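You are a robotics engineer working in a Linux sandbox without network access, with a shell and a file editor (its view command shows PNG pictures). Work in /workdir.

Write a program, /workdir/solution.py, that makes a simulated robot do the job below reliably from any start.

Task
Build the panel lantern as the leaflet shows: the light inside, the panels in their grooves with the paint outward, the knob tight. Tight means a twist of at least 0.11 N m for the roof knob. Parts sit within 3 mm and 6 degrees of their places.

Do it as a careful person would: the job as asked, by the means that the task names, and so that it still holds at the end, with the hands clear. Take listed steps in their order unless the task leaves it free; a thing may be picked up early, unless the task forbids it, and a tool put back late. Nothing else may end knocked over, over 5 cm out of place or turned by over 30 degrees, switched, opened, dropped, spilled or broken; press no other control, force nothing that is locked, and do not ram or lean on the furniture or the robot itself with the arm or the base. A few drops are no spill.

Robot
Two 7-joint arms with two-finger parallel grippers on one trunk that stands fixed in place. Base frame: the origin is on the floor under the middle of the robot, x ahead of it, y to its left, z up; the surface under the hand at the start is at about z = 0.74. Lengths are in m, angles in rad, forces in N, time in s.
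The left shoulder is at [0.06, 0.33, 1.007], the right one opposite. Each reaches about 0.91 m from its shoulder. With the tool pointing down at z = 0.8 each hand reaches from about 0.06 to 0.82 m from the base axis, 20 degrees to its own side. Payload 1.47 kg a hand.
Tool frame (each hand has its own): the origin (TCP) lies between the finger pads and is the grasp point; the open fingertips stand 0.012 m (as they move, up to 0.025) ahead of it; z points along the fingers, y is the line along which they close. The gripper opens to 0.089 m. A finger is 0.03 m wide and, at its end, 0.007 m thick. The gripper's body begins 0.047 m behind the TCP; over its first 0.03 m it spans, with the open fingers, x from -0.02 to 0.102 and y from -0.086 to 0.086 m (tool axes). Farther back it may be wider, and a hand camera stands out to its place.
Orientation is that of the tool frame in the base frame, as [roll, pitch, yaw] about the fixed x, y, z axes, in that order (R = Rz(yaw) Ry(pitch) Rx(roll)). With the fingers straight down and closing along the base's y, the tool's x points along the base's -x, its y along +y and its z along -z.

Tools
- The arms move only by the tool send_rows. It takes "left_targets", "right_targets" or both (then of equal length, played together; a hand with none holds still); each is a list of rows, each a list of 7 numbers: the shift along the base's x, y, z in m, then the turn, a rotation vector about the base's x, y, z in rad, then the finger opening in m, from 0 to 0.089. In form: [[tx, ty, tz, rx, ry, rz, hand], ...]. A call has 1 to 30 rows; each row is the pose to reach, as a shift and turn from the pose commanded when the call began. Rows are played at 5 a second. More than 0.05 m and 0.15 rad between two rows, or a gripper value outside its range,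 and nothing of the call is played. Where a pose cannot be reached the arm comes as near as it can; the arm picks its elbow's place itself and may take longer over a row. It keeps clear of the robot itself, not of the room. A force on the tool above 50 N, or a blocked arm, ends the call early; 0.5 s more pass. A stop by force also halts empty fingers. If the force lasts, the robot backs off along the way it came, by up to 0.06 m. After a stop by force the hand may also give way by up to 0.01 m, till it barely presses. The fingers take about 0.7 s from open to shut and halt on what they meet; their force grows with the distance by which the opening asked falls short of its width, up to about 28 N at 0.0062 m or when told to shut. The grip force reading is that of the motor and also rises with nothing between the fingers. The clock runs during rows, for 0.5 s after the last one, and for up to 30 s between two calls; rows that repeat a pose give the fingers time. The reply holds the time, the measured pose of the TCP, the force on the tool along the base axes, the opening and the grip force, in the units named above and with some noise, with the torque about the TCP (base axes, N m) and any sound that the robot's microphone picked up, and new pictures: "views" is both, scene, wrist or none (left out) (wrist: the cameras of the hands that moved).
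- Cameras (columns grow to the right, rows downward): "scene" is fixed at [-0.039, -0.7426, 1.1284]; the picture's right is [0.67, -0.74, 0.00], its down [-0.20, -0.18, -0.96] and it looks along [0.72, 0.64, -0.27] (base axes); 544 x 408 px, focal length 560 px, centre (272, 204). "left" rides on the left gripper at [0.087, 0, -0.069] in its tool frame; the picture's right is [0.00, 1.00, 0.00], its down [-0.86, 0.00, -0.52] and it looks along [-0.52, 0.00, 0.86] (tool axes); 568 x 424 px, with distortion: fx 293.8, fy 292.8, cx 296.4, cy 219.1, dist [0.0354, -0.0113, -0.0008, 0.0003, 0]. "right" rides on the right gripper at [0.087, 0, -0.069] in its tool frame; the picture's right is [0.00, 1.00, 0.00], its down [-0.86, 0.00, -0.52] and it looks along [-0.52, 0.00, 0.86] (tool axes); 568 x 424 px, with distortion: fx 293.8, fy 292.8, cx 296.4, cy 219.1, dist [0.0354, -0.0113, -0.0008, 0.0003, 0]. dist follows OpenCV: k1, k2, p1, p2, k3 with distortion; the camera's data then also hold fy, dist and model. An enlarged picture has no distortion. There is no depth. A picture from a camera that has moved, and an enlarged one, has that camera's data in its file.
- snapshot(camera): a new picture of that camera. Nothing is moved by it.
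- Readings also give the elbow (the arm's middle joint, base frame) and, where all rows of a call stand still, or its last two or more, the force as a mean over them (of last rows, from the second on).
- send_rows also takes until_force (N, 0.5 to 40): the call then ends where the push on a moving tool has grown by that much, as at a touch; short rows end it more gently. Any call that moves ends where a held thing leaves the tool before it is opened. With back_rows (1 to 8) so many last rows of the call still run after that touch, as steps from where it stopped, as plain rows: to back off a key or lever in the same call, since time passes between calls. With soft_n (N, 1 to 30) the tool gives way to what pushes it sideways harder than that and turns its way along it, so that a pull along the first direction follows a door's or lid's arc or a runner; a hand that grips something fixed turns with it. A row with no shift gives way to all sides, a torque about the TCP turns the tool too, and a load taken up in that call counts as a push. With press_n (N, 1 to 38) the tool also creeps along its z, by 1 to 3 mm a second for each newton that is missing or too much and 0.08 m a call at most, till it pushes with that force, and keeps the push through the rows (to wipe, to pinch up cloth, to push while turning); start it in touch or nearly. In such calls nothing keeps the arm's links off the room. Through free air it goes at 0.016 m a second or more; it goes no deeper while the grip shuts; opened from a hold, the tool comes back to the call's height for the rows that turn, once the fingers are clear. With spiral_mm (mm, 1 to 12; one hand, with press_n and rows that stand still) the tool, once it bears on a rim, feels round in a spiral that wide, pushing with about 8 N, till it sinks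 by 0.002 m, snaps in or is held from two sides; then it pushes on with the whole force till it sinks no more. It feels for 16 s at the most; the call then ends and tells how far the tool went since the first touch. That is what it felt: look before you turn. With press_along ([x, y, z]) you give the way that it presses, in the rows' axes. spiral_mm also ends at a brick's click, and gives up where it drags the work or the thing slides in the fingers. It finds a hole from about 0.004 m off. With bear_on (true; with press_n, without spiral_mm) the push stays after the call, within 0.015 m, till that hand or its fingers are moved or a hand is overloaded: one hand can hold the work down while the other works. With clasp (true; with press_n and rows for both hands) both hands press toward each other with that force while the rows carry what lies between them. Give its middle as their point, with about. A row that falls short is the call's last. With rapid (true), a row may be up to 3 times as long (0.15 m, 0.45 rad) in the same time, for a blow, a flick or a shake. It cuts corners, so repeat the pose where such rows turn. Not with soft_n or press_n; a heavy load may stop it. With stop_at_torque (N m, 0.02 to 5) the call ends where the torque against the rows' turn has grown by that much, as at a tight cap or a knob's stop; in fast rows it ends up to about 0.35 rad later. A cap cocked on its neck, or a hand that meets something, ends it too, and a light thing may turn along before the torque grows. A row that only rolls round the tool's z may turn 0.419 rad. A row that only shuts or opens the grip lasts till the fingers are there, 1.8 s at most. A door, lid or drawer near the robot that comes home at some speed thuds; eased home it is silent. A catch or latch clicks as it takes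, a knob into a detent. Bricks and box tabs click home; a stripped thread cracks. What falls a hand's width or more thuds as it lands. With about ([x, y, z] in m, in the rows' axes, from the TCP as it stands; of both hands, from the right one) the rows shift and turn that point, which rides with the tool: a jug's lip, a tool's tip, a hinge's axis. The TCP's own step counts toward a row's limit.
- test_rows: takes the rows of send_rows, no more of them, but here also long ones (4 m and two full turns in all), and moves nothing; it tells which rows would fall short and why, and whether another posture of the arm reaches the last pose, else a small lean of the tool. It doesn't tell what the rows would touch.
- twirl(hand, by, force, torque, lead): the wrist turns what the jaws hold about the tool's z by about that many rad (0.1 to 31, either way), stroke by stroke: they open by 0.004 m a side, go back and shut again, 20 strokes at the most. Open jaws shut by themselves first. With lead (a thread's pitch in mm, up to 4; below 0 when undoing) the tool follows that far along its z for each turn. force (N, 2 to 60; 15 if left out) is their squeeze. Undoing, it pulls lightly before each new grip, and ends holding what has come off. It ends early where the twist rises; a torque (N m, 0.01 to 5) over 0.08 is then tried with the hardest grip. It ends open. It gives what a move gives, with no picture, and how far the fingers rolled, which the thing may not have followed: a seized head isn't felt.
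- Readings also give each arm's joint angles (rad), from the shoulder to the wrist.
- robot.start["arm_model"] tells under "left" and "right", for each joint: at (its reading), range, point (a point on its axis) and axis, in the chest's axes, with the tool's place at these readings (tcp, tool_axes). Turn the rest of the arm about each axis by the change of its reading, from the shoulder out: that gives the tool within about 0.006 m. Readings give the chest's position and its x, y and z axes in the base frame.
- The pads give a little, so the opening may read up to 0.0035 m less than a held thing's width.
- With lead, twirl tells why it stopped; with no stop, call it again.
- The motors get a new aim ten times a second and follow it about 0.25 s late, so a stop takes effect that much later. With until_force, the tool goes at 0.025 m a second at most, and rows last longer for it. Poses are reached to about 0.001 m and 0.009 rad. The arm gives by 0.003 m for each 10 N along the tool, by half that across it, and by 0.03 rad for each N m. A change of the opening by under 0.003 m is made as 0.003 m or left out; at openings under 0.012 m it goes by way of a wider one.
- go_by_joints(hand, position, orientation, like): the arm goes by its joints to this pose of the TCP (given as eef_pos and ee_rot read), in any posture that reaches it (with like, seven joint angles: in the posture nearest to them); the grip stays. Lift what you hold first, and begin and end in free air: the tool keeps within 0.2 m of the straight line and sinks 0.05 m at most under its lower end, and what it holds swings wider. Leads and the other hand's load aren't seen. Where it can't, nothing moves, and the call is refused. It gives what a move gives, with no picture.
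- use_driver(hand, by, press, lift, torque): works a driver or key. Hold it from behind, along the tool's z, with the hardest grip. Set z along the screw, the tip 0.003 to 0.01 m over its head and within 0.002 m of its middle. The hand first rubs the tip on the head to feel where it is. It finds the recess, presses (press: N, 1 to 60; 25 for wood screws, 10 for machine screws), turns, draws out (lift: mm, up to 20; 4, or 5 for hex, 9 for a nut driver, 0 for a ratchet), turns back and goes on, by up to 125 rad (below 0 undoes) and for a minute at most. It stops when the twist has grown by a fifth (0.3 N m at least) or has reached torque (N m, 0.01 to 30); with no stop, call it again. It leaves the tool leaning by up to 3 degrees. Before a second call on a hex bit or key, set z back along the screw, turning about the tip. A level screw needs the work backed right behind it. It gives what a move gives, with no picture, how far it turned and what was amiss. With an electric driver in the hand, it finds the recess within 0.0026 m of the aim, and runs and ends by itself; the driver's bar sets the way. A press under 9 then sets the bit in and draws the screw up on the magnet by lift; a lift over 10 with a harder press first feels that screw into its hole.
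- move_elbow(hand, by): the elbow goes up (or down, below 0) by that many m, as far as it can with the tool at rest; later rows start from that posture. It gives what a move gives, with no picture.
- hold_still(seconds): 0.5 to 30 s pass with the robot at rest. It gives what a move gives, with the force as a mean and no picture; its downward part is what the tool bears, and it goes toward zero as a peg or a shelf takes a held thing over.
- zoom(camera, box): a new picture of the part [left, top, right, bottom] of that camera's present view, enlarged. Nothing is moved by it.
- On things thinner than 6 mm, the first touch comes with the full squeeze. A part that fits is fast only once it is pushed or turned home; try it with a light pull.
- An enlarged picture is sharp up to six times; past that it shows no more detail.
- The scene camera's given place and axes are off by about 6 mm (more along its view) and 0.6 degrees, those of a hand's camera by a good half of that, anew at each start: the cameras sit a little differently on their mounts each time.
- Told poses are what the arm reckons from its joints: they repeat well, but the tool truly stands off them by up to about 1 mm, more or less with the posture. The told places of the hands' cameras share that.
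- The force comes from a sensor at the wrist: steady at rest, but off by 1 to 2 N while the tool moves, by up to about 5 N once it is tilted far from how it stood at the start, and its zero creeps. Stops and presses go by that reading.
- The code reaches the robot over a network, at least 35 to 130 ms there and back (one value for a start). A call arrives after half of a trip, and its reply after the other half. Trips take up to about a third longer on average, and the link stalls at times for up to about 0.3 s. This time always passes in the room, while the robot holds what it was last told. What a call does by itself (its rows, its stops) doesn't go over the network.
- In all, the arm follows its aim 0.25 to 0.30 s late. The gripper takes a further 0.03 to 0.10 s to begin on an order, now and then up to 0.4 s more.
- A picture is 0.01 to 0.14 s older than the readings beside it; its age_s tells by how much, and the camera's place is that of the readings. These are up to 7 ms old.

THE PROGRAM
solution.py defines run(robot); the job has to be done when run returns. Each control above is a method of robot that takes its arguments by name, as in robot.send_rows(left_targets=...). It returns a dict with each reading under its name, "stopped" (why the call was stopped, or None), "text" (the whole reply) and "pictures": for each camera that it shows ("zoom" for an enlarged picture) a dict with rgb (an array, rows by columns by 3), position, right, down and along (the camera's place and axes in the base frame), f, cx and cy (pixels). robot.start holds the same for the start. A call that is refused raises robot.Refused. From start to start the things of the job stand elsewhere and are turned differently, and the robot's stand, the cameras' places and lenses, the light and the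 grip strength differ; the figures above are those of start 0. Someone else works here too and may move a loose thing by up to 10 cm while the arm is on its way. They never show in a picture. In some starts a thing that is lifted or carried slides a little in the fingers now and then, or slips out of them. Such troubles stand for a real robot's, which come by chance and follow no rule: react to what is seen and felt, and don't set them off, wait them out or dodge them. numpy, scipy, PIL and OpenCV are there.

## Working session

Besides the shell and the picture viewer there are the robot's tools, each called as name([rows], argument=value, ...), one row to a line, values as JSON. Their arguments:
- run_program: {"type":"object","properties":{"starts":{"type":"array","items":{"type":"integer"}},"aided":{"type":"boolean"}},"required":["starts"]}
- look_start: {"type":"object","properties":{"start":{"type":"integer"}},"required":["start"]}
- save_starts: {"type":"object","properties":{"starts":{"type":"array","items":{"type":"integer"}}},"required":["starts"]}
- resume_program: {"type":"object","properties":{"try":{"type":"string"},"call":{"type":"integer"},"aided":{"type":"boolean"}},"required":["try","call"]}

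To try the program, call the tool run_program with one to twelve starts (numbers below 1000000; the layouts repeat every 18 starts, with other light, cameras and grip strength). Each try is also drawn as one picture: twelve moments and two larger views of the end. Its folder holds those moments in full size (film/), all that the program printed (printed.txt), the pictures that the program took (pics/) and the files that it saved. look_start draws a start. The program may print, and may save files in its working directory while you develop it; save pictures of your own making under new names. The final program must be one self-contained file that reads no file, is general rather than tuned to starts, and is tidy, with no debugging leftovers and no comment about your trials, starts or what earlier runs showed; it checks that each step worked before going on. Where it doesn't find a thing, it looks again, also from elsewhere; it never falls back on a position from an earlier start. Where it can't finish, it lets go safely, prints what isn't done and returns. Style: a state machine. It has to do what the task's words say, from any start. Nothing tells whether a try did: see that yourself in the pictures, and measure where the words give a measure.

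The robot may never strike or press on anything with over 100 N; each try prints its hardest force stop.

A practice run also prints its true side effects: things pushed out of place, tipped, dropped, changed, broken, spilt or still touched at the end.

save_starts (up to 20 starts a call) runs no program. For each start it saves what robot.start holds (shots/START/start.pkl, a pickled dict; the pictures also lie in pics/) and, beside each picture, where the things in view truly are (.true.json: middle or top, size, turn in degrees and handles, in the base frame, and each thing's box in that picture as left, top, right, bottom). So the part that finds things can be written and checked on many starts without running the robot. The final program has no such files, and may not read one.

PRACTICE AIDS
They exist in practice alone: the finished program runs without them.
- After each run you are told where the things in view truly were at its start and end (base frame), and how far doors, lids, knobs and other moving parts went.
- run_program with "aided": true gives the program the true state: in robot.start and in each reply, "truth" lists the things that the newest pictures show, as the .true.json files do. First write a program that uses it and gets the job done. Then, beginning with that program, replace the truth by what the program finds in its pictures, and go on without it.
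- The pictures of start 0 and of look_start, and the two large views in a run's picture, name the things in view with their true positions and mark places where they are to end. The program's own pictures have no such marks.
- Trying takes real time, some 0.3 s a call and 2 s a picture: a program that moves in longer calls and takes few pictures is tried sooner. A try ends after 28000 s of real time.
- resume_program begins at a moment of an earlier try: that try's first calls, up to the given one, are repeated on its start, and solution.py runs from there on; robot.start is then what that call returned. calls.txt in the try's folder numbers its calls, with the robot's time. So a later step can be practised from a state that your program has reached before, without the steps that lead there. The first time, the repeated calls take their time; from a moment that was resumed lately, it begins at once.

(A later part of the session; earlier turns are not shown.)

run_program(starts=[0,1,2,3,4,5,6,7,8,9,10,11], aided=true)

```text
start 0: the program ran to its end; ended at 1233 s after 608 calls; force stops 0; side effects: none; picture: runs/027_start0/film.png
truly, at the start (base frame, m): lantern base middle [0.704, -0.036, 0.751], turned 178.0 degrees; battery tea light middle [0.614, 0.244, 0.758], turned 39.0 degrees; grooved post middle [0.673, -0.194, 0.806], turned -82.0 degrees; grooved post middle [0.681, -0.253, 0.806], turned 98.0 degrees; grooved post middle [0.733, -0.186, 0.806], turned 8.0 degrees; grooved post middle [0.741, -0.245, 0.806], turned -172.0 degrees; poured panel middle [0.537, 0.118, 0.792], turned -81.0 degrees; poured panel middle [0.584, 0.126, 0.792], turned -81.0 degrees; poured panel middle [0.626, 0.133, 0.792], turned -81.0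 degrees; poured panel middle [0.673, 0.14, 0.792], turned -81.0 degrees; lantern roof middle [0.657, -0.386, 0.76], turned 26.0 degrees; roof knob middle [0.549, -0.041, 0.754], turned -74.0 degrees; slotted block middle [0.605, 0.129, 0.751], turned -81.0 degrees; post block middle [0.707, -0.22, 0.752], turned -82.0 degrees
truly, at the end (base frame, m): lantern base middle [0.585, -0.025, 0.751], turned 167.0 degrees; battery tea light middle [0.584, -0.025, 0.774], turned 25.0 degrees; grooved post middle [0.553, 0.026, 0.806], turned -103.0 degrees; grooved post middle [0.637, 0.007, 0.806], turned 167.0 degrees; grooved post middle [0.617, -0.077, 0.806], turned 77.0 degrees; grooved post middle [0.533, -0.058, 0.806], turned -13.0 degrees; poured panel middle [0.595, 0.017, 0.806], turned 167.0 degrees; poured panel middle [0.543, -0.015, 0.806], turned -104.0 degrees; poured panel middle [0.574, -0.067, 0.806], turned -14.0 degrees; poured panel middle [0.627, -0.035, 0.806], turned 76.0 degrees; lantern roof middle [0.585, -0.026, 0.872], turned -13.0 degrees; roof knob middle [0.585, -0.026, 0.895], turned -87.0 degrees
CHOOSE: the grooves of a post are not seen
ALIGN: the right hand did not arrive: stopped in row 5 (right hand): the held thing left the tool; the commanded pose is now the measured one
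ALIGN: the left hand did not arrive: stopped in row 8 (left hand): the held thing left the tool; the commanded pose is now the measured one
CHOOSE: the panel is not where it was
The lantern is built.

start 1: the program ran to its end; ended at 1154 s after 664 calls; force stops 0; side effects: none; picture: runs/027_start1/film.png
truly, at the start (base frame, m): lantern base middle [0.645, -0.109, 0.751], turned 6.0 degrees; battery tea light middle [0.755, 0.22, 0.758], turned 136.0 degrees; grooved post middle [0.673, -0.253, 0.806], turned -84.0 degrees; grooved post middle [0.679, -0.313, 0.806], turned 96.0 degrees; grooved post middle [0.733, -0.247, 0.806], turned 6.0 degrees; grooved post middle [0.739, -0.307, 0.806], turned -174.0 degrees; poured panel middle [0.541, 0.066, 0.792], turned -83.0 degrees; poured panel middle [0.588, 0.072, 0.792], turned -83.0 degrees; poured panel middle [0.63, 0.077, 0.792], turned -83.0 degrees; poured panel middle [0.677, 0.083, 0.792], turned -83.0 degrees; lantern roof middle [0.556, -0.303, 0.76], turned -7.0 degrees; roof knob middle [0.699, -0.471, 0.754], turned -43.0 degrees; slotted block middle [0.609, 0.075, 0.751], turned -83.0 degrees; drying rack middle [-0.01, -0.748, 0.879], turned 180.0 degrees
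truly, at the end (base frame, m): lantern base middle [0.567, -0.071, 0.751], turned 21.0 degrees; battery tea light middle [0.566, -0.072, 0.774], turned 98.0 degrees; grooved post middle [0.592, -0.016, 0.806], turned -159.0 degrees; grooved post middle [0.511, -0.047, 0.806], turned -69.0 degrees; grooved post middle [0.542, -0.127, 0.806], turned 21.0 degrees; grooved post middle [0.623, -0.096, 0.806], turned 111.0 degrees; poured panel middle [0.552, -0.031, 0.806], turned -159.0 degrees; poured panel middle [0.527, -0.088, 0.806], turned -69.0 degrees; poured panel middle [0.592, 0.102, 0.764], turned 98.0 degrees; poured panel middle [0.583, -0.112, 0.806], turned 21.0 degrees; lantern roof middle [0.556, -0.303, 0.76], turned -7.0 degrees; roof knob middle [0.699, -0.471, 0.754], turned -43.0 degrees
ALIGN: the right hand lost what it held
ALIGN: the left hand did not arrive: stopped in row 7 (left hand): the held thing left the tool; the commanded pose is now the measured one
ALIGN: the panel block is not where it was
ALIGN: the panel block is not where it was
ALIGN: the panel block is not where it was
ALIGN: the left hand lost what it held
DRAG: the right hand did not arrive: out of reach
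SURVEY: the right hand did not arrive: out of reach
Not done: panel 4, the roof, the knob.

start 2: the program ran to its end; ended at 885 s after 471 calls; force stops 0; side effects: none; picture: runs/027_start2/film.png
truly, at the start (base frame, m): lantern base middle [0.643, -0.03, 0.751], turned -66.0 degrees; battery tea light middle [0.625, 0.255, 0.758], turned 122.0 degrees; grooved post middle [0.663, -0.207, 0.806], turned -91.0 degrees; grooved post middle [0.662, -0.267, 0.806], turned 89.0 degrees; grooved post middle [0.723, -0.208, 0.806], turned -1.0 degrees; grooved post middle [0.722, -0.268, 0.806], turned 179.0 degrees; poured panel middle [0.564, 0.13, 0.792], turned -94.0 degrees; poured panel middle [0.611, 0.127, 0.792], turned -94.0 degrees; poured panel middle [0.654, 0.124, 0.792], turned -94.0 degrees; poured panel middle [0.701, 0.121, 0.792], turned -94.0 degrees; lantern roof middle [0.552, -0.272, 0.76], turned 88.0 degrees; roof knob middle [0.632, -0.414, 0.754], turned 172.0 degrees; slotted block middle [0.632, 0.125, 0.751], turned -94.0 degrees; drying rack middle [-0.06, -0.698, 0.879], turned 180.0 degrees
truly, at the end (base frame, m): lantern base middle [0.592, -0.036, 0.751], turned -68.0 degrees; battery tea light middle [0.591, -0.036, 0.774], turned 83.0 degrees; grooved post middle [0.536, -0.012, 0.806], turned -68.0 degrees; grooved post middle [0.616, 0.02, 0.806], turned -158.0 degrees; grooved post middle [0.647, -0.061, 0.806], turned 112.0 degrees; grooved post middle [0.567, -0.092, 0.806], turned 22.0 degrees; poured panel middle [0.575, 0.004, 0.806], turned -158.0 degrees; poured panel middle [0.552, -0.053, 0.806], turned -68.0 degrees; poured panel middle [0.607, -0.076, 0.806], turned 22.0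 degrees; poured panel middle [0.632, -0.021, 0.806], turned 112.0 degrees; lantern roof middle [0.592, -0.036, 0.872], turned 112.0 degrees; roof knob middle [0.592, -0.036, 0.895], turned -166.0 degrees
The lantern is built.

start 3: the program ran to its end; ended at 646 s after 317 calls; force stops 0; side effects: lantern light is still touched; picture: runs/027_start3/film.png
truly, at the start (base frame, m): lantern base middle [0.574, -0.025, 0.751], turned 171.0 degrees; battery tea light middle [0.723, 0.277, 0.758], turned 86.0 degrees; grooved post middle [0.633, -0.183, 0.806], turned -90.0 degrees; grooved post middle [0.633, -0.243, 0.806], turned 90.0 degrees; grooved post middle [0.693, -0.183, 0.806], turned 0.0 degrees; grooved post middle [0.693, -0.243, 0.806], turned -180.0 degrees; poured panel middle [0.499, 0.188, 0.792], turned -102.0 degrees; poured panel middle [0.545, 0.178, 0.792], turned -102.0 degrees; poured panel middle [0.587, 0.169, 0.792], turned -102.0 degrees; poured panel middle [0.633, 0.16, 0.792], turned -102.0 degrees; lantern roof middle [0.565, -0.362, 0.76], turned -14.0 degrees; roof knob middle [0.729, -0.324, 0.754], turned 134.0 degrees; slotted block middle [0.566, 0.174, 0.751], turned -102.0 degrees; post block middle [0.663, -0.213, 0.752], turned -90.0 degrees
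truly, at the end (base frame, m): lantern base middle [0.573, -0.025, 0.751], turned 171.0 degrees; battery tea light middle [0.138, 0.386, 0.758], turned 120.0 degrees; grooved post middle [0.633, -0.183, 0.806], turned -90.0 degrees; grooved post middle [0.633, -0.243, 0.806], turned 90.0 degrees; grooved post middle [0.693, -0.183, 0.806], turned 0.0 degrees; grooved post middle [0.693, -0.243, 0.806], turned -180.0 degrees; poured panel middle [0.499, 0.188, 0.792], turned -102.0 degrees; poured panel middle [0.545, 0.178, 0.792], turned -102.0 degrees; poured panel middle [0.587, 0.169, 0.792], turned -102.0 degrees; poured panel middle [0.633, 0.16, 0.792], turned -102.0 degrees; lantern roof middle [0.565, -0.362, 0.76], turned -14.0 degrees; roof knob middle [0.729, -0.324, 0.754], turned 134.0 degrees
PICK: the light is not where it was
ALIGN: the left hand lost what it held
A light is not found.
Not done: the light, post 1, post 2, post 3, post 4, panel 1, panel 2, panel 3, panel 4, the roof, the knob.

start 4: the program ran to its end; ended at 962 s after 521 calls; force stops 0; side effects: none; picture: runs/027_start4/film.png
truly, at the start (base frame, m): lantern base middle [0.698, -0.075, 0.751], turned -70.0 degrees; battery tea light middle [0.524, 0.0, 0.758], turned 5.0 degrees; grooved post middle [0.706, -0.298, 0.806], turned -87.0 degrees; grooved post middle [0.709, -0.358, 0.806], turned 93.0 degrees; grooved post middle [0.766, -0.295, 0.806], turned 3.0 degrees; grooved post middle [0.769, -0.354, 0.806], turned -177.0 degrees; poured panel middle [0.635, 0.147, 0.792], turned -103.0 degrees; poured panel middle [0.681, 0.137, 0.792], turned -103.0 degrees; poured panel middle [0.722, 0.127, 0.792], turned -103.0 degrees; poured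 panel middle [0.768, 0.117, 0.792], turned -103.0 degrees; lantern roof middle [0.586, -0.309, 0.76], turned -87.0 degrees; roof knob middle [0.502, -0.149, 0.754], turned 77.0 degrees; slotted block middle [0.701, 0.132, 0.751], turned -103.0 degrees
truly, at the end (base frame, m): lantern base middle [0.606, -0.016, 0.751], turned -69.0 degrees; battery tea light middle [0.605, -0.016, 0.774], turned -5.0 degrees; grooved post middle [0.631, 0.039, 0.806], turned -159.0 degrees; grooved post middle [0.551, 0.009, 0.806], turned -70.0 degrees; grooved post middle [0.581, -0.072, 0.806], turned 21.0 degrees; grooved post middle [0.661, -0.042, 0.806], turned 111.0 degrees; poured panel middle [0.591, 0.024, 0.806], turned -160.0 degrees; poured panel middle [0.565, -0.031, 0.806], turned -70.0 degrees; poured panel middle [0.621, -0.057, 0.806], turned 20.0 degrees; poured panel middle [0.647, -0.001, 0.806], turned 110.0 degrees; lantern roof middle [0.606, -0.016, 0.872], turned -69.0 degrees; roof knob middle [0.606, -0.016, 0.895], turned 98.0 degrees
The lantern is built.

start 5: the program ran to its end; ended at 711 s after 336 calls; force stops 0; side effects: none; picture: runs/027_start5/film.png
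truly, at the start (base frame, m): lantern base middle [0.601, -0.025, 0.751], turned 39.0 degrees; battery tea light middle [0.747, 0.016, 0.758], turned -132.0 degrees; grooved post middle [0.657, -0.255, 0.806], turned -83.0 degrees; grooved post middle [0.664, -0.314, 0.806], turned 97.0 degrees; grooved post middle [0.717, -0.248, 0.806], turned 7.0 degrees; grooved post middle [0.724, -0.307, 0.806], turned -173.0 degrees; poured panel middle [0.557, 0.193, 0.792], turned -97.0 degrees; poured panel middle [0.604, 0.187, 0.792], turned -97.0 degrees; poured panel middle [0.646, 0.182, 0.792], turned -97.0 degrees; poured panel middle [0.693, 0.176, 0.792], turned -97.0 degrees; lantern roof middle [0.524, -0.356, 0.76], turned 118.0 degrees; roof knob middle [0.557, -0.204, 0.754], turned -72.0 degrees; slotted block middle [0.625, 0.185, 0.751], turned -97.0 degrees
truly, at the end (base frame, m): lantern base middle [0.595, -0.019, 0.751], turned 30.0 degrees; battery tea light middle [0.594, -0.02, 0.774], turned -161.0 degrees; grooved post middle [0.61, 0.039, 0.806], turned -150.0 degrees; grooved post middle [0.536, -0.003, 0.806], turned -60.0 degrees; grooved post middle [0.579, -0.078, 0.806], turned 31.0 degrees; grooved post middle [0.653, -0.035, 0.806], turned 121.0 degrees; poured panel middle [0.573, 0.018, 0.806], turned -150.0 degrees; poured panel middle [0.557, -0.041, 0.806], turned -60.0 degrees; poured panel middle [0.616, -0.057, 0.806], turned 30.0 degrees; poured panel middle [0.632, 0.002, 0.806], turned 120.0 degrees; lantern roof middle [0.595, -0.019, 0.872], turned 121.0 degrees; roof knob middle [0.595, -0.019, 0.895], turned -42.0 degrees
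The lantern is built.

start 6: the program ran to its end; ended at 932 s after 508 calls; force stops 0; side effects: none; picture: runs/027_start6/film.png
truly, at the start (base frame, m): lantern base middle [0.605, -0.035, 0.751], turned -99.0 degrees; battery tea light middle [0.466, 0.024, 0.758], turned -72.0 degrees; grooved post middle [0.699, -0.201, 0.806], turned -109.0 degrees; grooved post middle [0.679, -0.258, 0.806], turned 71.0 degrees; grooved post middle [0.755, -0.22, 0.806], turned -19.0 degrees; grooved post middle [0.736, -0.277, 0.806], turned 161.0 degrees; poured panel middle [0.527, 0.148, 0.792], turned -72.0 degrees; poured panel middle [0.572, 0.163, 0.792], turned -72.0 degrees; poured panel middle [0.613, 0.176, 0.792], turned -72.0 degrees; poured panel middle [0.657, 0.191, 0.792], turned -72.0 degrees; lantern roof middle [0.546, -0.288, 0.76], turned 62.0 degrees; roof knob middle [0.721, -0.083, 0.754], turned -58.0 degrees; slotted block middle [0.592, 0.169, 0.751], turned -72.0 degrees
truly, at the end (base frame, m): lantern base middle [0.59, -0.023, 0.751], turned -106.0 degrees; battery tea light middle [0.589, -0.022, 0.774], turned -88.0 degrees; grooved post middle [0.56, 0.03, 0.806], turned -106.0 degrees; grooved post middle [0.643, 0.007, 0.806], turned 165.0 degrees; grooved post middle [0.619, -0.076, 0.806], turned 75.0 degrees; grooved post middle [0.536, -0.053, 0.806], turned -16.0 degrees; poured panel middle [0.601, 0.019, 0.806], turned 164.0 degrees; poured panel middle [0.548, -0.011, 0.806], turned -105.0 degrees; poured panel middle [0.578, -0.065, 0.806], turned -16.0 degrees; poured panel middle [0.631, -0.035, 0.806], turned 74.0 degrees; lantern roof middle [0.589, -0.023, 0.872], turned 75.0 degrees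; roof knob middle [0.589, -0.023, 0.895], turned -106.0 degrees
ALIGN: the left hand did not arrive: out of reach
ALIGN: the left hand did not arrive: out of reach
PICK: the knob is not where it was
The lantern is built.

start 7: the program ran to its end; ended at 826 s after 425 calls; force stops 0; side effects: none; picture: runs/027_start7/film.png
truly, at the start (base frame, m): lantern base middle [0.681, -0.02, 0.751], turned 11.0 degrees; battery tea light middle [0.507, 0.06, 0.758], turned 95.0 degrees; grooved post middle [0.673, -0.191, 0.806], turned -90.0 degrees; grooved post middle [0.673, -0.251, 0.806], turned 90.0 degrees; grooved post middle [0.733, -0.19, 0.806], turned 0.0 degrees; grooved post middle [0.733, -0.25, 0.806], turned -180.0 degrees; poured panel middle [0.549, 0.215, 0.792], turned -118.0 degrees; poured panel middle [0.591, 0.193, 0.792], turned -118.0 degrees; poured panel middle [0.629, 0.174, 0.792], turned -118.0 degrees; poured panel middle [0.671, 0.152, 0.792], turned -118.0 degrees; lantern roof middle [0.527, -0.326, 0.76], turned 132.0 degrees; roof knob middle [0.603, -0.155, 0.754], turned -156.0 degrees; post block middle [0.703, -0.22, 0.752], turned -90.0 degrees; slotted block middle [0.61, 0.183, 0.751], turned -118.0 degrees
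truly, at the end (base frame, m): lantern base middle [0.619, 0.002, 0.751], turned 22.0 degrees; battery tea light middle [0.619, 0.002, 0.774], turned 88.0 degrees; grooved post middle [0.563, 0.026, 0.806], turned -69.0 degrees; grooved post middle [0.644, 0.057, 0.806], turned -158.0 degrees; grooved post middle [0.675, -0.023, 0.806], turned 112.0 degrees; grooved post middle [0.594, -0.054, 0.806], turned 22.0 degrees; poured panel middle [0.604, 0.042, 0.806], turned -159.0 degrees; poured panel middle [0.579, -0.014, 0.806], turned -69.0 degrees; poured panel middle [0.634, -0.039, 0.806], turned 21.0 degrees; poured panel middle [0.659, 0.016, 0.806], turned 111.0 degrees; lantern roof middle [0.619, 0.001, 0.872], turned 111.0 degrees; roof knob middle [0.619, 0.001, 0.895], turned -166.0 degrees
PICK: the light is not where it was
ALIGN: the left hand did not arrive: out of reach
ALIGN: the left hand did not arrive: out of reach
The lantern is built.

start 8: the program ran to its end; ended at 977 s after 533 calls; force stops 0; side effects: none; picture: runs/027_start8/film.png
truly, at the start (base frame, m): lantern base middle [0.664, -0.064, 0.751], turned 115.0 degrees; battery tea light middle [0.5, -0.096, 0.758], turned -17.0 degrees; grooved post middle [0.675, -0.222, 0.806], turned -86.0 degrees; grooved post middle [0.679, -0.282, 0.806], turned 94.0 degrees; grooved post middle [0.735, -0.218, 0.806], turned 4.0 degrees; grooved post middle [0.739, -0.278, 0.806], turned -176.0 degrees; poured panel middle [0.572, 0.19, 0.792], turned -120.0 degrees; poured panel middle [0.613, 0.167, 0.792], turned -120.0 degrees; poured panel middle [0.65, 0.145, 0.792], turned -120.0 degrees; poured panel middle [0.691, 0.122, 0.792], turned -120.0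 degrees; lantern roof middle [0.548, -0.361, 0.76], turned -119.0 degrees; roof knob middle [0.816, -0.411, 0.754], turned 58.0 degrees; post block middle [0.707, -0.25, 0.752], turned -86.0 degrees; slotted block middle [0.632, 0.156, 0.751], turned -120.0 degrees
truly, at the end (base frame, m): lantern base middle [0.605, -0.014, 0.751], turned 100.0 degrees; battery tea light middle [0.605, -0.014, 0.774], turned -37.0 degrees; grooved post middle [0.555, 0.021, 0.806], turned -79.0 degrees; grooved post middle [0.64, 0.036, 0.806], turned -170.0 degrees; grooved post middle [0.655, -0.049, 0.806], turned 100.0 degrees; grooved post middle [0.57, -0.064, 0.806], turned 10.0 degrees; poured panel middle [0.598, 0.028, 0.806], turned -170.0 degrees; poured panel middle [0.563, -0.021, 0.806], turned -81.0 degrees; poured panel middle [0.612, -0.056, 0.806], turned 9.0 degrees; poured panel middle [0.648, -0.007, 0.806], turned 99.0 degrees; lantern roof middle [0.606, -0.014, 0.872], turned -80.0 degrees; roof knob middle [0.606, -0.014, 0.895], turned 38.0 degrees
DRAG: the base is not where it was
SCREW: the knob is not tight in its place
SURVEY: not found: knob, base
SURVEY: not found: knob, base
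SURVEY: not found: knob, base
SURVEY: not found: knob, base
SURVEY: not found: knob, base
SURVEY: not found: knob, base
Not done: the knob.

start 9: the program ran to its end; ended at 1132 s after 531 calls; force stops 0; side effects: none; picture: runs/027_start9/film.png
truly, at the start (base frame, m): lantern base middle [0.629, -0.02, 0.751], turned -168.0 degrees; battery tea light middle [0.479, 0.265, 0.758], turned -89.0 degrees; grooved post middle [0.608, -0.225, 0.806], turned -79.0 degrees; grooved post middle [0.619, -0.284, 0.806], turned 101.0 degrees; grooved post middle [0.667, -0.214, 0.806], turned 11.0 degrees; grooved post middle [0.678, -0.273, 0.806], turned -169.0 degrees; poured panel middle [0.576, 0.14, 0.792], turned -67.0 degrees; poured panel middle [0.62, 0.158, 0.792], turned -67.0 degrees; poured panel middle [0.659, 0.175, 0.792], turned -67.0 degrees; poured panel middle [0.703, 0.193, 0.792], turned -67.0 degrees; lantern roof middle [0.489, -0.316, 0.76], turned 93.0 degrees; roof knob middle [0.663, -0.399, 0.754], turned -88.0 degrees; peg board middle [0.618, 0.715, 0.753], turned -90.0 degrees
truly, at the end (base frame, m): lantern base middle [0.535, -0.009, 0.751], turned 169.0 degrees; battery tea light middle [0.534, -0.009, 0.774], turned -130.0 degrees; grooved post middle [0.585, 0.024, 0.806], turned 169.0 degrees; grooved post middle [0.501, 0.041, 0.806], turned -101.0 degrees; grooved post middle [0.484, -0.043, 0.806], turned -11.0 degrees; grooved post middle [0.568, -0.06, 0.806], turned 79.0 degrees; poured panel middle [0.544, 0.033, 0.806], turned 168.0 degrees; poured panel middle [0.492, -0.001, 0.806], turned -101.0 degrees; poured panel middle [0.526, -0.052, 0.806], turned -11.0 degrees; poured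 panel middle [0.577, -0.018, 0.806], turned 78.0 degrees; lantern roof middle [0.535, -0.01, 0.872], turned 80.0 degrees; roof knob middle [0.535, -0.01, 0.895], turned -170.0 degrees
DRAG: the fingers did not find the recess
ALIGN: the right hand did not arrive: stopped in row 17 (right hand): the held thing left the tool; the commanded pose is now the measured one
ALIGN: the right hand did not arrive: stopped in row 28 (right hand): the held thing left the tool; the commanded pose is now the measured one
The lantern is built.

start 10: the program ran to its end; ended at 752 s after 367 calls; force stops 0; side effects: none; picture: runs/027_start10/film.png
truly, at the start (base frame, m): lantern base middle [0.652, -0.023, 0.751], turned -109.0 degrees; battery tea light middle [0.478, 0.125, 0.758], turned -147.0 degrees; grooved post middle [0.66, -0.208, 0.806], turned -85.0 degrees; grooved post middle [0.665, -0.268, 0.806], turned 95.0 degrees; grooved post middle [0.72, -0.203, 0.806], turned 5.0 degrees; grooved post middle [0.725, -0.263, 0.806], turned -175.0 degrees; poured panel middle [0.595, 0.15, 0.792], turned -98.0 degrees; poured panel middle [0.642, 0.143, 0.792], turned -98.0 degrees; poured panel middle [0.685, 0.137, 0.792], turned -98.0 degrees; poured panel middle [0.731, 0.13, 0.792], turned -98.0 degrees; lantern roof middle [0.521, -0.246, 0.76], turned 16.0 degrees; roof knob middle [0.753, -0.35, 0.754], turned 25.0 degrees; slotted block middle [0.663, 0.14, 0.751], turned -98.0 degrees
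truly, at the end (base frame, m): lantern base middle [0.598, 0.001, 0.751], turned -121.0 degrees; battery tea light middle [0.597, 0.001, 0.774], turned -148.0 degrees; grooved post middle [0.583, 0.06, 0.806], turned -121.0 degrees; grooved post middle [0.657, 0.016, 0.806], turned 149.0 degrees; grooved post middle [0.612, -0.058, 0.806], turned 59.0 degrees; grooved post middle [0.538, -0.013, 0.806], turned -31.0 degrees; poured panel middle [0.62, 0.037, 0.806], turned 148.0 degrees; poured panel middle [0.561, 0.023, 0.806], turned -122.0 degrees; poured panel middle [0.575, -0.036, 0.806], turned -32.0 degrees; poured panel middle [0.634, -0.022, 0.806], turned 59.0 degrees; lantern roof middle [0.597, 0.001, 0.872], turned 59.0 degrees; roof knob middle [0.597, 0.001, 0.895], turned 53.0 degrees
The lantern is built.

start 11: the program ran to its end; ended at 696 s after 341 calls; force stops 0; side effects: none; picture: runs/027_start11/film.png
truly, at the start (base frame, m): lantern base middle [0.55, 0.006, 0.751], turned -79.0 degrees; battery tea light middle [0.59, 0.259, 0.758], turned 178.0 degrees; grooved post middle [0.657, -0.17, 0.806], turned -88.0 degrees; grooved post middle [0.659, -0.23, 0.806], turned 92.0 degrees; grooved post middle [0.717, -0.168, 0.806], turned 2.0 degrees; grooved post middle [0.719, -0.228, 0.806], turned -178.0 degrees; poured panel middle [0.504, 0.166, 0.792], turned -94.0 degrees; poured panel middle [0.551, 0.163, 0.792], turned -94.0 degrees; poured panel middle [0.593, 0.16, 0.792], turned -94.0 degrees; poured panel middle [0.641, 0.157, 0.792], turned -94.0 degrees; lantern roof middle [0.571, -0.392, 0.76], turned 5.0 degrees; roof knob middle [0.658, -0.093, 0.754], turned 75.0 degrees; slotted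 block middle [0.572, 0.162, 0.751], turned -94.0 degrees
truly, at the end (base frame, m): lantern base middle [0.551, 0.004, 0.751], turned -84.0 degrees; battery tea light middle [0.55, 0.005, 0.774], turned 127.0 degrees; grooved post middle [0.504, 0.043, 0.806], turned -84.0 degrees; grooved post middle [0.59, 0.051, 0.806], turned -174.0 degrees; grooved post middle [0.598, -0.035, 0.806], turned 96.0 degrees; grooved post middle [0.512, -0.043, 0.806], turned 6.0 degrees; poured panel middle [0.547, 0.047, 0.806], turned -174.0 degrees; poured panel middle [0.508, 0.0, 0.806], turned -85.0 degrees; poured panel middle [0.555, -0.039, 0.806], turned 5.0 degrees; poured panel middle [0.594, 0.008, 0.806], turned 95.0 degrees; lantern roof middle [0.551, 0.004, 0.872], turned 6.0 degrees; roof knob middle [0.551, 0.004, 0.895], turned 114.0 degrees
PICK: the roof is not where it was
The lantern is built.
```

```bash
cd /workdir; for r in runs/027_start*; do echo $r $(tail -1 $r/log.txt); done; cat tr.py lg.py; grep -h RESULT runs/027_*/log.txt | awk '{print $4,$6,$7}' | sort | uniq -c
```

```text
runs/027_start0 608 1233.1 END real 2657 cpu 174
runs/027_start1 664 1154.0 END real 2349 cpu 264
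runs/027_start10 367 751.7 END real 1657 cpu 25
runs/027_start11 341 695.7 END real 1542 cpu 25
runs/027_start2 471 884.8 END real 1975 cpu 29
runs/027_start3 317 645.8 END real 1406 cpu 317
runs/027_start4 521 961.9 END real 2063 cpu 37
runs/027_start5 336 711.2 END real 1558 cpu 24
runs/027_start6 508 932.3 END real 2079 cpu 31
runs/027_start7 425 826.4 END real 1803 cpu 31
runs/027_start8 533 977.2 END real 2119 cpu 51
runs/027_start9 531 1132.1 END real 2429 cpu 186
"""tr.py RUNGLOB [n]  lines before each trouble"""
import sys,glob,re
n=int(sys.argv[2]) if len(sys.argv)>2 else 2
for f in sorted(glob.glob('/workdir/runs/%s*/log.txt'%sys.argv[1])):
    L=open(f).read().split('\n')
    for i,l in enumerate(L):
        if 'TROUBLE' in l or 'Traceback' in l:
            print('--',f.split('/')[-2][4:],re.sub(r' +',' ',l)[:120])
            for x in L[max(0,i-n):i]: print('    ',re.sub(r' +',' ',re.sub(r' q3.*?q7 \S+|h/t/r |share ','',x))[:135])
"""lg.py RUN FROM TO [regex-to-drop]  compact log"""
import sys,re,glob
f=glob.glob('/workdir/runs/%s*/log.txt'%sys.argv[1])[0]; a,b=int(sys.argv[2]),int(sys.argv[3]); drop=sys.argv[4] if len(sys.argv)>4 else None
prev=None
for l in open(f):
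    m=re.match(r' *(\d+) +([\d.]+) +(.*)',l)
    if not m: print(l.rstrip()[:200]); continue
    if not a<=int(m[1])<=b: continue
    t=m[3]
    if drop and re.search(drop,t): continue
    if re.match(r'send . 3  at',t) and 'STOP' not in t:
        if prev=='d': continue
        prev='d'
    else: prev=None
    t=re.sub(r' q3.*?q7 \S+','',t).replace('h/t/r ','').replace('share ','').replace('until_f=','u')
    t=re.sub(r'(\d\.\d)\d\b(?=[ )])',r'\1',t) if t.startswith('fit') and 0 else t
    print(m[1],t[:330])
      4 knob 0 RELEASE
     10 knob 0 SCREW
     13 light 0 RELEASE
     46 panel 0 RELEASE
      4 panel 1 GAUGE
      3 panel 1 RELEASE
      1 panel 2 GAUGE
      1 panel 2 RELEASE
     35 post 0 RELEASE
     10 post 1 GAUGE
      6 post 1 RELEASE
      3 post 2 ALIGN
      1 post 2 GAUGE
      1 post 2 RELEASE
      3 post 3 ALIGN
      2 post 3 RELEASE
      1 post 4 ALIGN
      1 post 4 RELEASE
     10 roof 0 RELEASE
```

View /workdir/runs/027_start8/film.png

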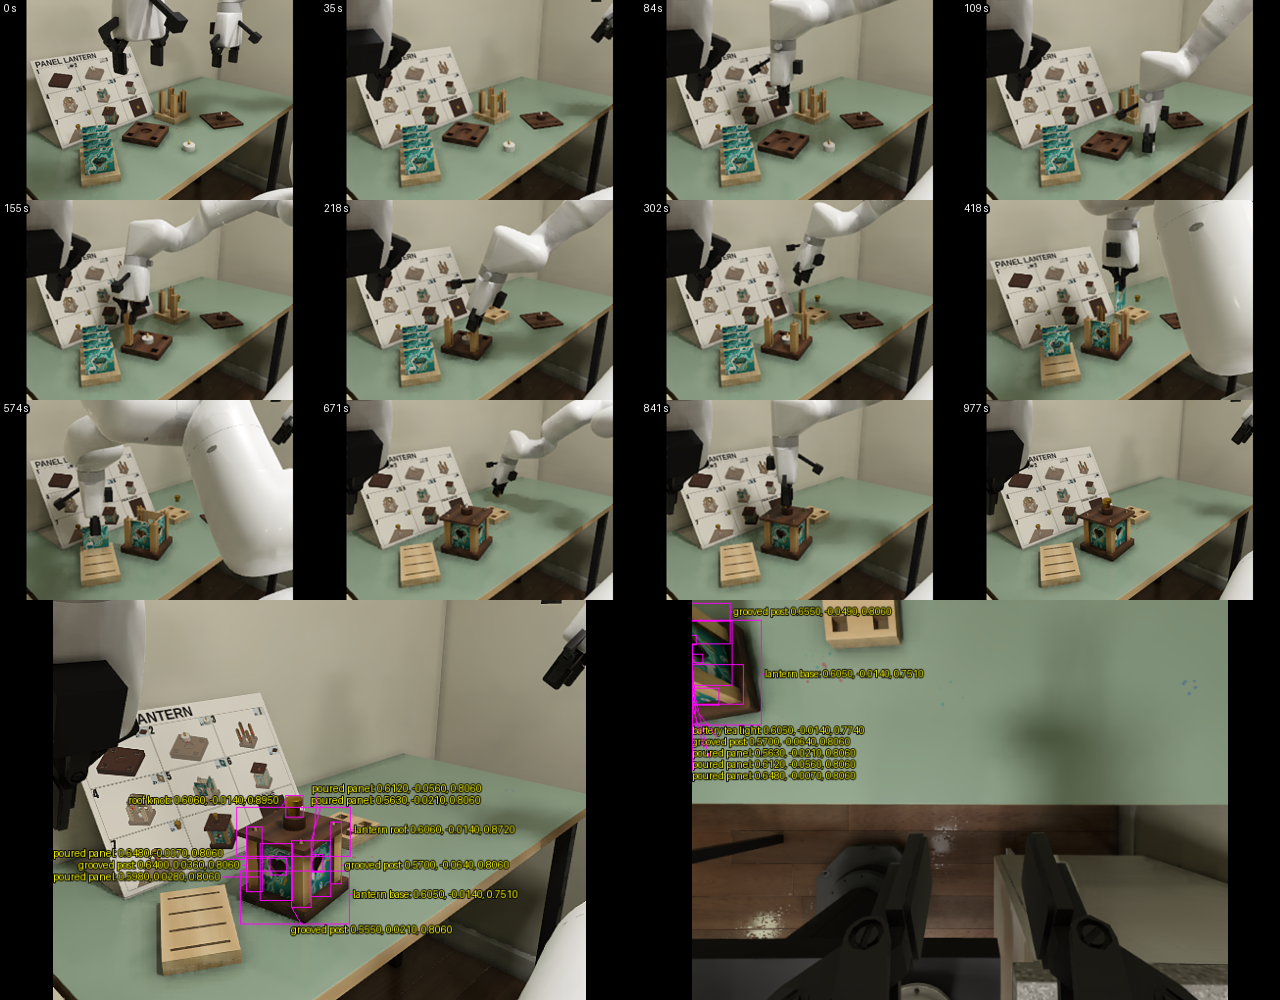

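```bash
cd /workdir; grep -n "SCREW\|TROUBLE" runs/027_start8/log.txt | head; python3 lg.py 027_start8 505 518 | cut -c1-420
```

```text
67: 32   69.7 TROUBLE the base is not where it was
746:454  718.1 RESULT knob try 0 SCREW off x 0.22..0.39 y 0.20..0.37 left 8.5
747:454  718.1 SCREW the knob right knob try 0
757:459  885.8 TROUBLE the knob is not tight in its place
790:471  901.0 TROUBLE not found: knob, base
821:483  915.3 TROUBLE not found: knob, base
852:495  929.8 TROUBLE not found: knob, base
883:507  944.1 TROUBLE not found: knob, base
914:519  958.4 TROUBLE not found: knob, base
945:531  972.8 TROUBLE not found: knob, base
506 send r 6  at 459.5 -390.3 1110.0 0.2 30.0 0.2 F [ 0.7 -1.  -0.5] Tz 0.08 gap 41.6 
507 fit panel block [505] 0.95 n 153 d (-2.92 0.53 1.04 | 0.00 0.00 -0.14) at 629.7 154.3 741.0  T 1.3 1.7 -1.0 y1 t0
507 fit panel block [507] 0.00 n 1 d (0.00 0.00 0.00 | 0.00 0.00 0.00) at 631.7 156.6 740.0  T -0.7 -0.6 0.0 y1 t0
507 fit post block [505] 0.00 n 0 d (0.00 0.00 0.00 | 0.00 0.00 0.00) at 707.5 -251.3 740.0  T?
507 fit post block [507] 0.87 n 76 d (1.70 -0.60 0.40 | 0.00 0.00 0.17) at 709.3 -251.8 740.4  T?
507 fit base [505] 0.81 n 266 d (-1.65 -1.14 -0.14 | 0.00 0.00 -2.44) at 602.6 -16.5 739.9  T 2.4 2.5 0.1 y0 t0
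507 fit base [505] 0.81 n 266 d (-1.65 -1.14 -0.14 | 0.00 0.00 -2.44) at 602.6 -16.5 739.9  T 2.4 2.5 0.1 y0 t0
507 fit base [507] 0.85 n 306 d (5.04 -0.04 0.01 | 0.00 0.00 -2.19) at 608.9 -14.0 740.0  T -3.9 -0.0 -0.0 y0 t0
507 fit base [507] 0.85 n 306 d (5.04 -0.04 0.01 | 0.00 0.00 -2.19) at 608.9 -14.0 740.0  T -3.9 -0.0 -0.0 y0 t0
507 TROUBLE not found: knob, base
507 RECOVER the knob 
507 SURVEY the knob 
508 send l 6  at 510.1 130.1 1109.2 -0.3 30.4 -0.1 F [-0.1 -0.5  0.9] Tz 0.04 gap 18.0 
510 send r 6  at 509.9 -249.2 1109.7 0.3 29.9 0.1 F [ 0.7 -1.3 -0.5] Tz 0.09 gap 41.6 
511 fit panel block [509] 1.00 n 115 d (-1.21 -0.81 0.21 | 0.00 0.00 -0.16) at 631.8 155.1 740.2  T -0.8 0.9 -0.2 y1 t0
511 fit panel block [511] 0.67 n 125 d (1.34 -2.95 0.50 | 0.00 0.00 0.35) at 634.9 156.2 740.5  T -3.9 -0.2 -0.5 y1 t0
511 fit post block [509] 0.77 n 57 d (0.47 -1.53 0.16 | 0.00 0.00 -0.40) at 708.1 -252.8 740.2  T -1.1 2.8 -0.2 y1 t0
511 fit post block [511] 1.00 n 66 d (0.53 -0.55 0.04 | 0.00 0.00 0.21) at 708.1 -251.8 740.0  T -1.1 1.8 -0.0 y0 t0
511 SURVEY the knob 
512 send l 4  at 580.1 190.2 1110.0 -0.4 30.4 -0.2 F [ 0.3 -0.3  1.1] Tz 0.02 gap 18.0 
514 send r 4  at 579.8 -310.2 1109.7 0.1 29.9 0.1 F [ 0.8 -1.2 -0.4] Tz 0.08 gap 41.6 
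515 fit panel block [513] 1.00 n 125 d (-1.02 0.55 0.08 | 0.00 0.00 -0.19) at 630.7 156.0 740.1  T 0.3 0.0 -0.1 y1 t0
515 fit panel block [515] 0.50 n 82 d (-1.79 -2.87 -0.08 | 0.00 0.00 0.46) at 633.2 153.6 739.9  T -2.2 2.4 0.1 y0 t0
515 fit post block [513] 1.00 n 27 d (1.52 -0.50 -0.02 | 0.00 0.00 -0.37) at 709.1 -251.7 740.0  T -2.1 1.7 0.0 y1 t0
515 fit post block [515] 0.89 n 66 d (0.61 -0.25 0.26 | 0.00 0.00 0.14) at 708.2 -251.5 740.3  T -1.2 1.5 -0.3 y0 t0
515 fit base [513] 0.84 n 276 d (-0.65 0.56 -0.32 | 0.00 0.00 -2.37) at 603.3 -14.6 739.7  T 1.7 0.6 0.3 y0 t0
515 fit base [513] 0.84 n 276 d (-0.65 0.56 -0.32 | 0.00 0.00 -2.37) at 603.3 -14.6 739.7  T 1.7 0.6 0.3 y0 t0
515 fit base [515] 0.83 n 286 d (4.19 -0.25 -0.29 | 0.00 0.00 -2.47) at 608.2 -14.4 739.7  T -3.2 0.4 0.3 y0 t0
515 fit base [515] 0.83 n 286 d (4.19 -0.25 -0.29 | 0.00 0.00 -2.47) at 608.2 -14.4 739.7  T -3.2 0.4 0.3 y0 t0
515 SURVEY the knob 
516 send l 6  at 459.8 269.8 1109.0 -0.4 30.4 -0.2 F [ 0.2 -0.5  0.8] Tz 0.05 gap 18.0 
518 send r 6  at 459.8 -389.7 1110.1 0.2 30.0 0.2 F [ 0.7 -0.8 -0.4] Tz 0.06 gap 41.6 
```

```bash
cd /workdir; cat src/40_arm.py src/50_bench.py
```

```text
# ---------------------------------------------------------------- arms

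class Link:
    """The robot and its newest readings."""

    def __init__(self, robot):
        self.robot = robot
        self.readings = robot.start

    def call(self, name, **arguments):
        try:
            reply = getattr(self.robot, name)(**arguments)
        except self.robot.Refused as refusal:
            raise Trouble(f'{name} was refused: {refusal}') from None
        if 'left_eef_pos' in reply:
            self.readings = reply
        return reply


Posture = collections.namedtuple('Posture', 'spare twist bend')


class Arm:
    OPEN = 0.089
    UPPER, FORE = 0.2977, 0.3512
    SPAN = 0.646            # shoulder to wrist, all but stretched
    TOOL = 0.2467           # wrist to TCP, along the tool
    CRANK = 0.076           # wrist to TCP, across the tool
    MOST_TWIST = 2.45       # of the last joint

    def __init__(self, link, side):
        self.link, self.side = link, side
        self.sign = 1 if side == 'left' else -1
        start = link.robot.start
        self.shoulder = np.add(start['chest position'], start['arm_model'][side]['point'][0])
        self.lens = {key: start['pictures'][side][key] for key in ('f', 'cx', 'cy')}
        self.picture_size = np.array(start['pictures'][side]['rgb'].shape[1::-1])
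        self.camera = inverse(self.pose) @ camera_pose(start['pictures'][side])
        self.mount = np.eye(4)          # the camera's true pose in its told frame
        self.calibrated = self.parked = False
        self.table_colour = None
        self.dice = np.random.default_rng(0)
        self.opening = self.OPEN
        self.aim = self.pose            # the commanded pose

    def reading(self, name):
        return np.array(self.link.readings[f'{self.side}_{name}'])

    @property
    def pose(self):
        m = pose(self.reading('eef_pos'))
        m[:3, :3] = Rotation.from_euler('xyz', self.reading('ee_rot')).as_matrix()
        return m

    @property
    def gap(self):
        return float(self.reading('finger_gap'))

    def bearing(self, place):
        return np.arctan2(place[1] - self.shoulder[1], place[0] - self.shoulder[0])

    def posture(self, m):
        """With the elbow on top: the reach left over, the last joint's twist and the wrist's downward bend."""
        line = m[:3, 3] - self.TOOL * m[:3, 2] - self.shoulder
        x, y, z = line @ m[:3, :3]
        wrist = line - self.CRANK * m[:3, :2] @ (x, y) / np.hypot(x, y)
        span, level = length(wrist), np.hypot(*wrist[:2])
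        corner = np.arccos(np.clip((span ** 2 + self.FORE ** 2 - self.UPPER ** 2) / (2 * span * self.FORE), -1, 1))
        forearm_dip = corner + 0.22 - np.arctan2(wrist[2], level)
        tool_dip = np.arctan2(-m[2, 2], m[:2, 2] @ wrist[:2] / level)
        return Posture(self.SPAN - span, np.arctan2(y, x), tool_dip - forearm_dip)

    def reaches(self, m, spare=0.0):
        posture = self.posture(m)
        return posture.spare >= spare and abs(posture.twist) <= self.MOST_TWIST

    @property
    def wound_up(self):
        """Whether the elbow or the wrist has wandered far from its usual posture."""
        joints = self.reading('joint angles')
        return np.abs(joints[[0, 2, 4]]).max() > 1.8 or joints[5] < 0

    def inward(self, m):
        way = (self.shoulder - m[:3, 3]) * (1, 1, 0)
        return way / length(way)

    def drawn_in(self, m, spare=0.008):
        """The pose, moved level toward the shoulder as far as the reach needs."""
        for step in np.arange(0, 0.3, 0.004):
            nearer = shifted(m, step * self.inward(m))
            if self.posture(nearer).spare >= spare:
                return nearer
        raise Trouble('a pose is out of reach')

    def line(self, a, b, step, turn_step=0.13):
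        """Poses from a to b, turning the way round that the last joint allows."""
        first, last = tool_angles(a), tool_angles(b)
        for angles, m in ((first, a), (last, b)):
            bearing = self.bearing(m[:3, 3])
            angles[0] = bearing + wrap(angles[0] - bearing)
        way = b[:3, 3] - a[:3, 3]
        count = int(max(1, np.ceil(length(way) / step - 0.01), np.ceil(length(last - first) / turn_step)))
        return [tool_pose(a[:3, 3] + way * k / count, *(first + (last - first) * k / count))
                for k in range(1, count + 1)]

    def play(self, path, opening=None, **options):
        """Goes through the poses; returns why it stopped early, or None."""
        if opening is not None:
            self.opening = float(np.clip(opening, 0, self.OPEN))
        while path:
            rows = []
            for m in path[:30]:
                turn = turn_between(self.aim, m)
                if rows and length(turn) > 2.8:
                    break
                rows.append([float(v) for v in (*(m[:3, 3] - self.aim[:3, 3]), *turn, self.opening)])
            reply = self.link.call('send_rows', **{f'{self.side}_targets': rows}, **options)
            asked, got = path[len(rows) - 1], self.pose
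            astray = length((got - asked)[:3, 3]) > 2.5 * MM or length(turn_between(asked, got)) > 0.016
            self.aim = got if astray or reply['stopped'] else asked
            if reply['stopped']:
                return reply['stopped']
            path = path[len(rows):]
        return None

    def path(self, goals, step):
        return [m for a, b in zip([self.aim, *goals], goals) for m in self.line(a, b, step)]

    def move(self, *goals, step=0.035):
        """Goes through free air by way of the goals and comes to rest."""
        stopped = self.play(self.path(goals, step) + [goals[-1]])
        if stopped or length(self.pose[:3, 3] - goals[-1][:3, 3]) > 4 * MM:
            raise Trouble(f'the {self.side} hand did not arrive: {stopped or "out of reach"}')

    def feel(self, *goals, force, step=5 * MM):
        """Goes slowly by way of the goals; tells whether a touch stopped it."""
        before, way = self.reading('contact_force'), (goals[-1] - self.aim)[:3, 3]
        stopped = self.play(self.path(goals, step), until_force=force)
        if stopped and 'left the tool' in stopped:
            raise Trouble(f'the {self.side} hand lost what it held')
        if (before - self.reading('contact_force')) @ way > 0.75 * force * length(way):
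            self.aim, stopped = self.pose, 'a touch at the very end'
        return stopped is not None

    def home_in(self, goal, points, tolerance):
        """Brings points (in the tool frame) to where they are at the goal, seen from above.

        The arm takes poses only in steps of about 1 mm and half a degree, but tells them more finely.
        So poses near the goal are tried until one is good.
        """
        middle, bias = pose(carry(goal, points).mean(0)), np.zeros(3)
        for attempt in range(16):
            miss = (carry(self.pose, points) - carry(goal, points)) * (1, 1, 0)
            if abs(self.pose[2, 3] - goal[2, 3]) < 1.2 * MM and np.abs(miss).max() < tolerance * (1 + attempt / 20):
                return
            bias += 0.4 * miss.mean(0) * (attempt > 0)
            lean = pose(turn=self.dice.uniform(-0.35, 0.35, 3) * DEG * (attempt > 0))
            near = shifted(middle @ lean @ inverse(middle) @ goal, -bias)
            self.move(shifted(near, self.dice.uniform((-1, -1, 1), (1, 1, 2)) * MM), near)

    def set_fingers(self, opening):
        self.play([self.aim], opening)

    def twirl(self, by, torque):
        """Turns what the jaws hold along an M8 thread; tells whether the twist rose to the torque."""
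        stopped = self.link.call('twirl', hand=self.side, by=by, lead=float(1.25 * np.sign(by)), torque=torque)['stopped']
        self.aim, self.opening = self.pose, self.gap
        return stopped is not None and 'twist' in stopped

    def unwind(self, goal):
        """Goes to the goal by the joints, into the posture with the elbow on top; stays if there is no such way."""
        bearing = self.bearing(goal[:3, 3])
        like = [-self.sign * bearing, 0.1, 0, 1.8, 0, 1.3, self.sign * wrap(tool_angles(goal)[0] - bearing)]
        with contextlib.suppress(Trouble):
            self.link.call('go_by_joints', hand=self.side, position=goal[:3, 3].tolist(), like=[float(v) for v in like],
                           orientation=Rotation.from_matrix(goal[:3, :3]).as_euler('xyz').tolist())
        self.aim = self.pose

    def snapshot(self):
        return Shot(self.link.call('snapshot', camera=self.side)['pictures'][self.side], self)

    def zoom(self, points, margin=10):
        """An enlarged picture that holds the points."""
        local = carry(inverse(self.pose @ self.camera @ self.mount), points)
        pixels = local[:, :2] / np.maximum(local[:, 2:], 0.01) * self.lens['f'] + (self.lens['cx'], self.lens['cy'])
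        low, high = (np.clip(p, 0, self.picture_size) for p in (pixels.min(0) - margin, pixels.max(0) + margin))
        size = self.picture_size * max(((high - low) / self.picture_size).max(), 0.2)
        low = np.clip((low + high - size) / 2, 0, self.picture_size - size)
        reply = self.link.call('zoom', camera=self.side, box=[int(v) for v in (*low, *(low + size))])
        return Shot(reply['pictures']['zoom'], self)

    def looking_at(self, point, heading, tilt, distance):
        """The tool pose that has the point in the middle of the picture, or above it where the wrist bends no further."""
        eye = point - distance * (tool_pose(point, heading, tilt) @ self.camera)[:3, 2]
        for less in np.arange(0, 26, 5) * DEG:
            m = tool_pose(point, heading, tilt - less)
            m = shifted(m, eye - (m @ self.camera)[:3, 3])
            if self.posture(m).bend > 0.2:
                break
        return m

# ---------------------------------------------------------------- the bench

class Bench:
    """Where everything is, and how much room is left between the things."""

    def __init__(self):
        loose = [Thing(shape, np.eye(4)) for shape in (BASE, ROOF, PANEL_BLOCK, POST_BLOCK, LIGHT, KNOB, LEAFLET)]
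        self.base, self.roof, self.panel_block, self.post_block, self.light, self.knob, self.leaflet = loose
        self.posts = [Thing(POST, m, self.post_block) for m in POST_HOLES]
        self.panels = [Thing(PANEL, m, self.panel_block) for m in PANEL_SLOTS]
        self.all = loose + self.posts + self.panels
        self.parts = [self.light, self.roof, self.knob] + self.posts + self.panels
        self.lost = set(loose)
        self.fallen = set()     # those of the lost that may lie anyhow
        self.table = None       # its outline

    def things(self, but=()):
        """All whose place is known."""
        return [t for t in self.all if t not in self.lost and t.carrier not in self.lost and t not in but]

    def lose(self, part):
        part.ride_with(None)
        self.lost.add(part)
        self.fallen.add(part)

    def gaps(self, points, but=(), most=0.03):
        """The distance from each point to the nearest thing, up to `most`."""
        gaps = np.full(len(points), most)
        for thing in self.things(but):
            m, solids = thing.pose, thing.shape.solids
            local = carry(inverse(m), points)
            near = ((local > solids[:, 0].min(0) - most) & (local < solids[:, 1].max(0) + most)).all(1)
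            if near.any():
                gaps[near] = np.minimum(gaps[near], distance_to(points[near], m, solids))
        return gaps

    def room(self, points, but=(), most=0.03):
        return self.gaps(points, but, most).min()

    def is_free(self, points, part):
        """Which points of a hand have room beside them, and a little under them."""
        return (self.gaps(points + 1.7 * MM * UP, [part], 3 * MM) >= 2 * MM) & (points[:, 2] > TABLE_Z + 0.3 * MM)

    def free_height(self):
        """Above it nothing stands but the leaflet."""
        tops = [t.points[:, 2].max() for t in self.things([self.leaflet]) if not isinstance(t.carrier, Arm)]
        return max(tops + [TABLE_Z + 0.125]) + 0.018

    def inside_table(self, points):
        return min(cv2.pointPolygonTest(self.table, (float(x), float(y)), True) for x, y in points[:, :2])

    def outline_table(self, shots):
        plane = grid(np.arange(0.3, 0.95, 0.003), np.arange(-0.7, 0.5, 0.003), TABLE_Z)
        green = 0
        for shot in shots:
            pixels = shot.project(plane)
            green = green | (shot.sample(shot.colours['table'], pixels) > 0.7) & shot.inside(pixels)
        green = cv2.morphologyEx(green.astype(np.uint8), cv2.MORPH_OPEN, np.ones((9, 9)))
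        count, patches, stats, _ = cv2.connectedComponentsWithStats(green)
        if count < 2:
            raise Trouble('the table is not seen')
        largest = patches == 1 + stats[1:, cv2.CC_STAT_AREA].argmax()
        self.table = cv2.convexHull(plane[largest][:, :2].astype(np.float32))

    def fit(self, shots, thing, slack=ON_TABLE, reach=3 * MM):
        """Fits a thing near its known pose; once panels hide the base, it counts as one with all that is built on it."""
        is_walled = any(t.seat is not None for t in self.panels)
        riders = [t for t in self.all if t.rides_on(thing) and t.seat is not None and is_walled]
        shape = thing.shape.joined([(t.shape, inverse(thing.pose) @ t.expected) for t in riders])
        leans = (0, 1.4, -1.4, 2.8, -2.8, 4.2, -4.2) if shape is PANEL else [0]      # its edges lie close together
        guesses = [thing.expected @ pose(turn=(lean * DEG, 0, 0)) for lean in leans]
        level = inverse(shifted(thing.pose, -thing.place))
        return best_fit(shots, shape, guesses, slack, self.things(riders + [thing]), reach, level)

    def refit(self, shots, thing, *limits, share=0.6):
        """Corrects a thing's pose by the pictures; tells whether they show it there."""
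        result = self.fit(shots, thing, *limits)
        if result.share >= share and result.count >= 12:
            thing.pose = result.pose
            return True
        return False

    def find(self, shots, thing, low=(0.4, -0.6), high=(0.9, 0.36)):
        """Looks for a loose thing between two corners; tells whether it was found."""
        shape, before, options = thing.shape, thing.pose, []
        self.lost.discard(thing)
        riders = [t for t in self.all if t.carrier is thing]
        if thing is self.leaflet:
            options = [(score, m) for m, score in
                       search(shots, shape, (0.7, -0.3), (0.95, 0.3), np.arange(-20, 21, 2) * DEG, 1) if score > 0.4]
        else:
            probes = [(colour, np.round(carry(t.local, p), 3)) for t in riders for colour, p in t.shape.probes]
            for m, score in search(shots, shape, low, high, most=5, more_probes=probes):
                if shape.period:
                    m = m @ upright(0, 0, 0, -shape.period * round(wrap(yaw_of(m) - yaw_of(before)) / shape.period))
                thing.pose = m
                if score < 0.3 or self.room(thing.points, riders + [thing, self.leaflet]) < -0.009:
                    continue
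                for shot, reach in itertools.product(shots, (3 * MM, 7 * MM)):
                    found, share, count = self.fit([shot], thing, ON_TABLE, reach)
                    if share >= 0.6 and count >= 0.25 * len(shape.edges) and score * share > 0.3:
                        options.append((score * share * count / (count + 20), found))
        thing.pose = max(options, key=lambda option: option[0])[1] if options else before
        if not options:
            self.lost.add(thing)
        return bool(options)

    def unexplained(self, cloud):
        """The points of a cloud that lie over the table and belong to no known thing."""
        clear = (self.gaps(cloud[:, 0]) > 3.3 * MM) & (cloud[:, 0, 2] < TABLE_Z + 0.18)
        if self.leaflet not in self.lost:
            clear &= distance_to(cloud[:, 0], self.leaflet.pose, LEAFLET.solids) > 0.012
        return cloud[[bool(ok) and self.inside_table(point[None]) > -0.02 for ok, point in zip(clear, cloud[:, 0])]]

    def locate(self, part, shots, cloud, hunches):
        """The merit and the pose of the best explanation of a cloud and its pictures by a lost part."""
        shape, things = part.shape, self.things()

        def judge(guess):
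            m, share, count = fit(shots, shape, guess, freedom(3, 3, 3, 4, 4, 4), things, 3 * MM, pose(shape.middle))
            if (any(t.shape is shape and length(t.middle - carry(m, shape.middle)) < 7 * MM for t in things)
                    or carry(m, shape.skin)[:, 2].min() < TABLE_Z - 4 * MM):
                return 0.0, m
            covered = (np.abs(distance_to(cloud[:, 0], m, shape.solids)) < 2.5 * MM).sum()
            return share * count / (count + 60) * (covered + 5) / (covered + 15), m

        guesses = hunches + [m for clump in clumps(cloud)[:4] for m in poses_in(clump, shape)]
        if not guesses:
            return 0.0, None
        merit, best = max(map(judge, guesses), key=lambda option: option[0])
        return max(map(judge, lookalikes(shape, best)), key=lambda option: option[0]) if merit > 0.3 else (merit, best)
```

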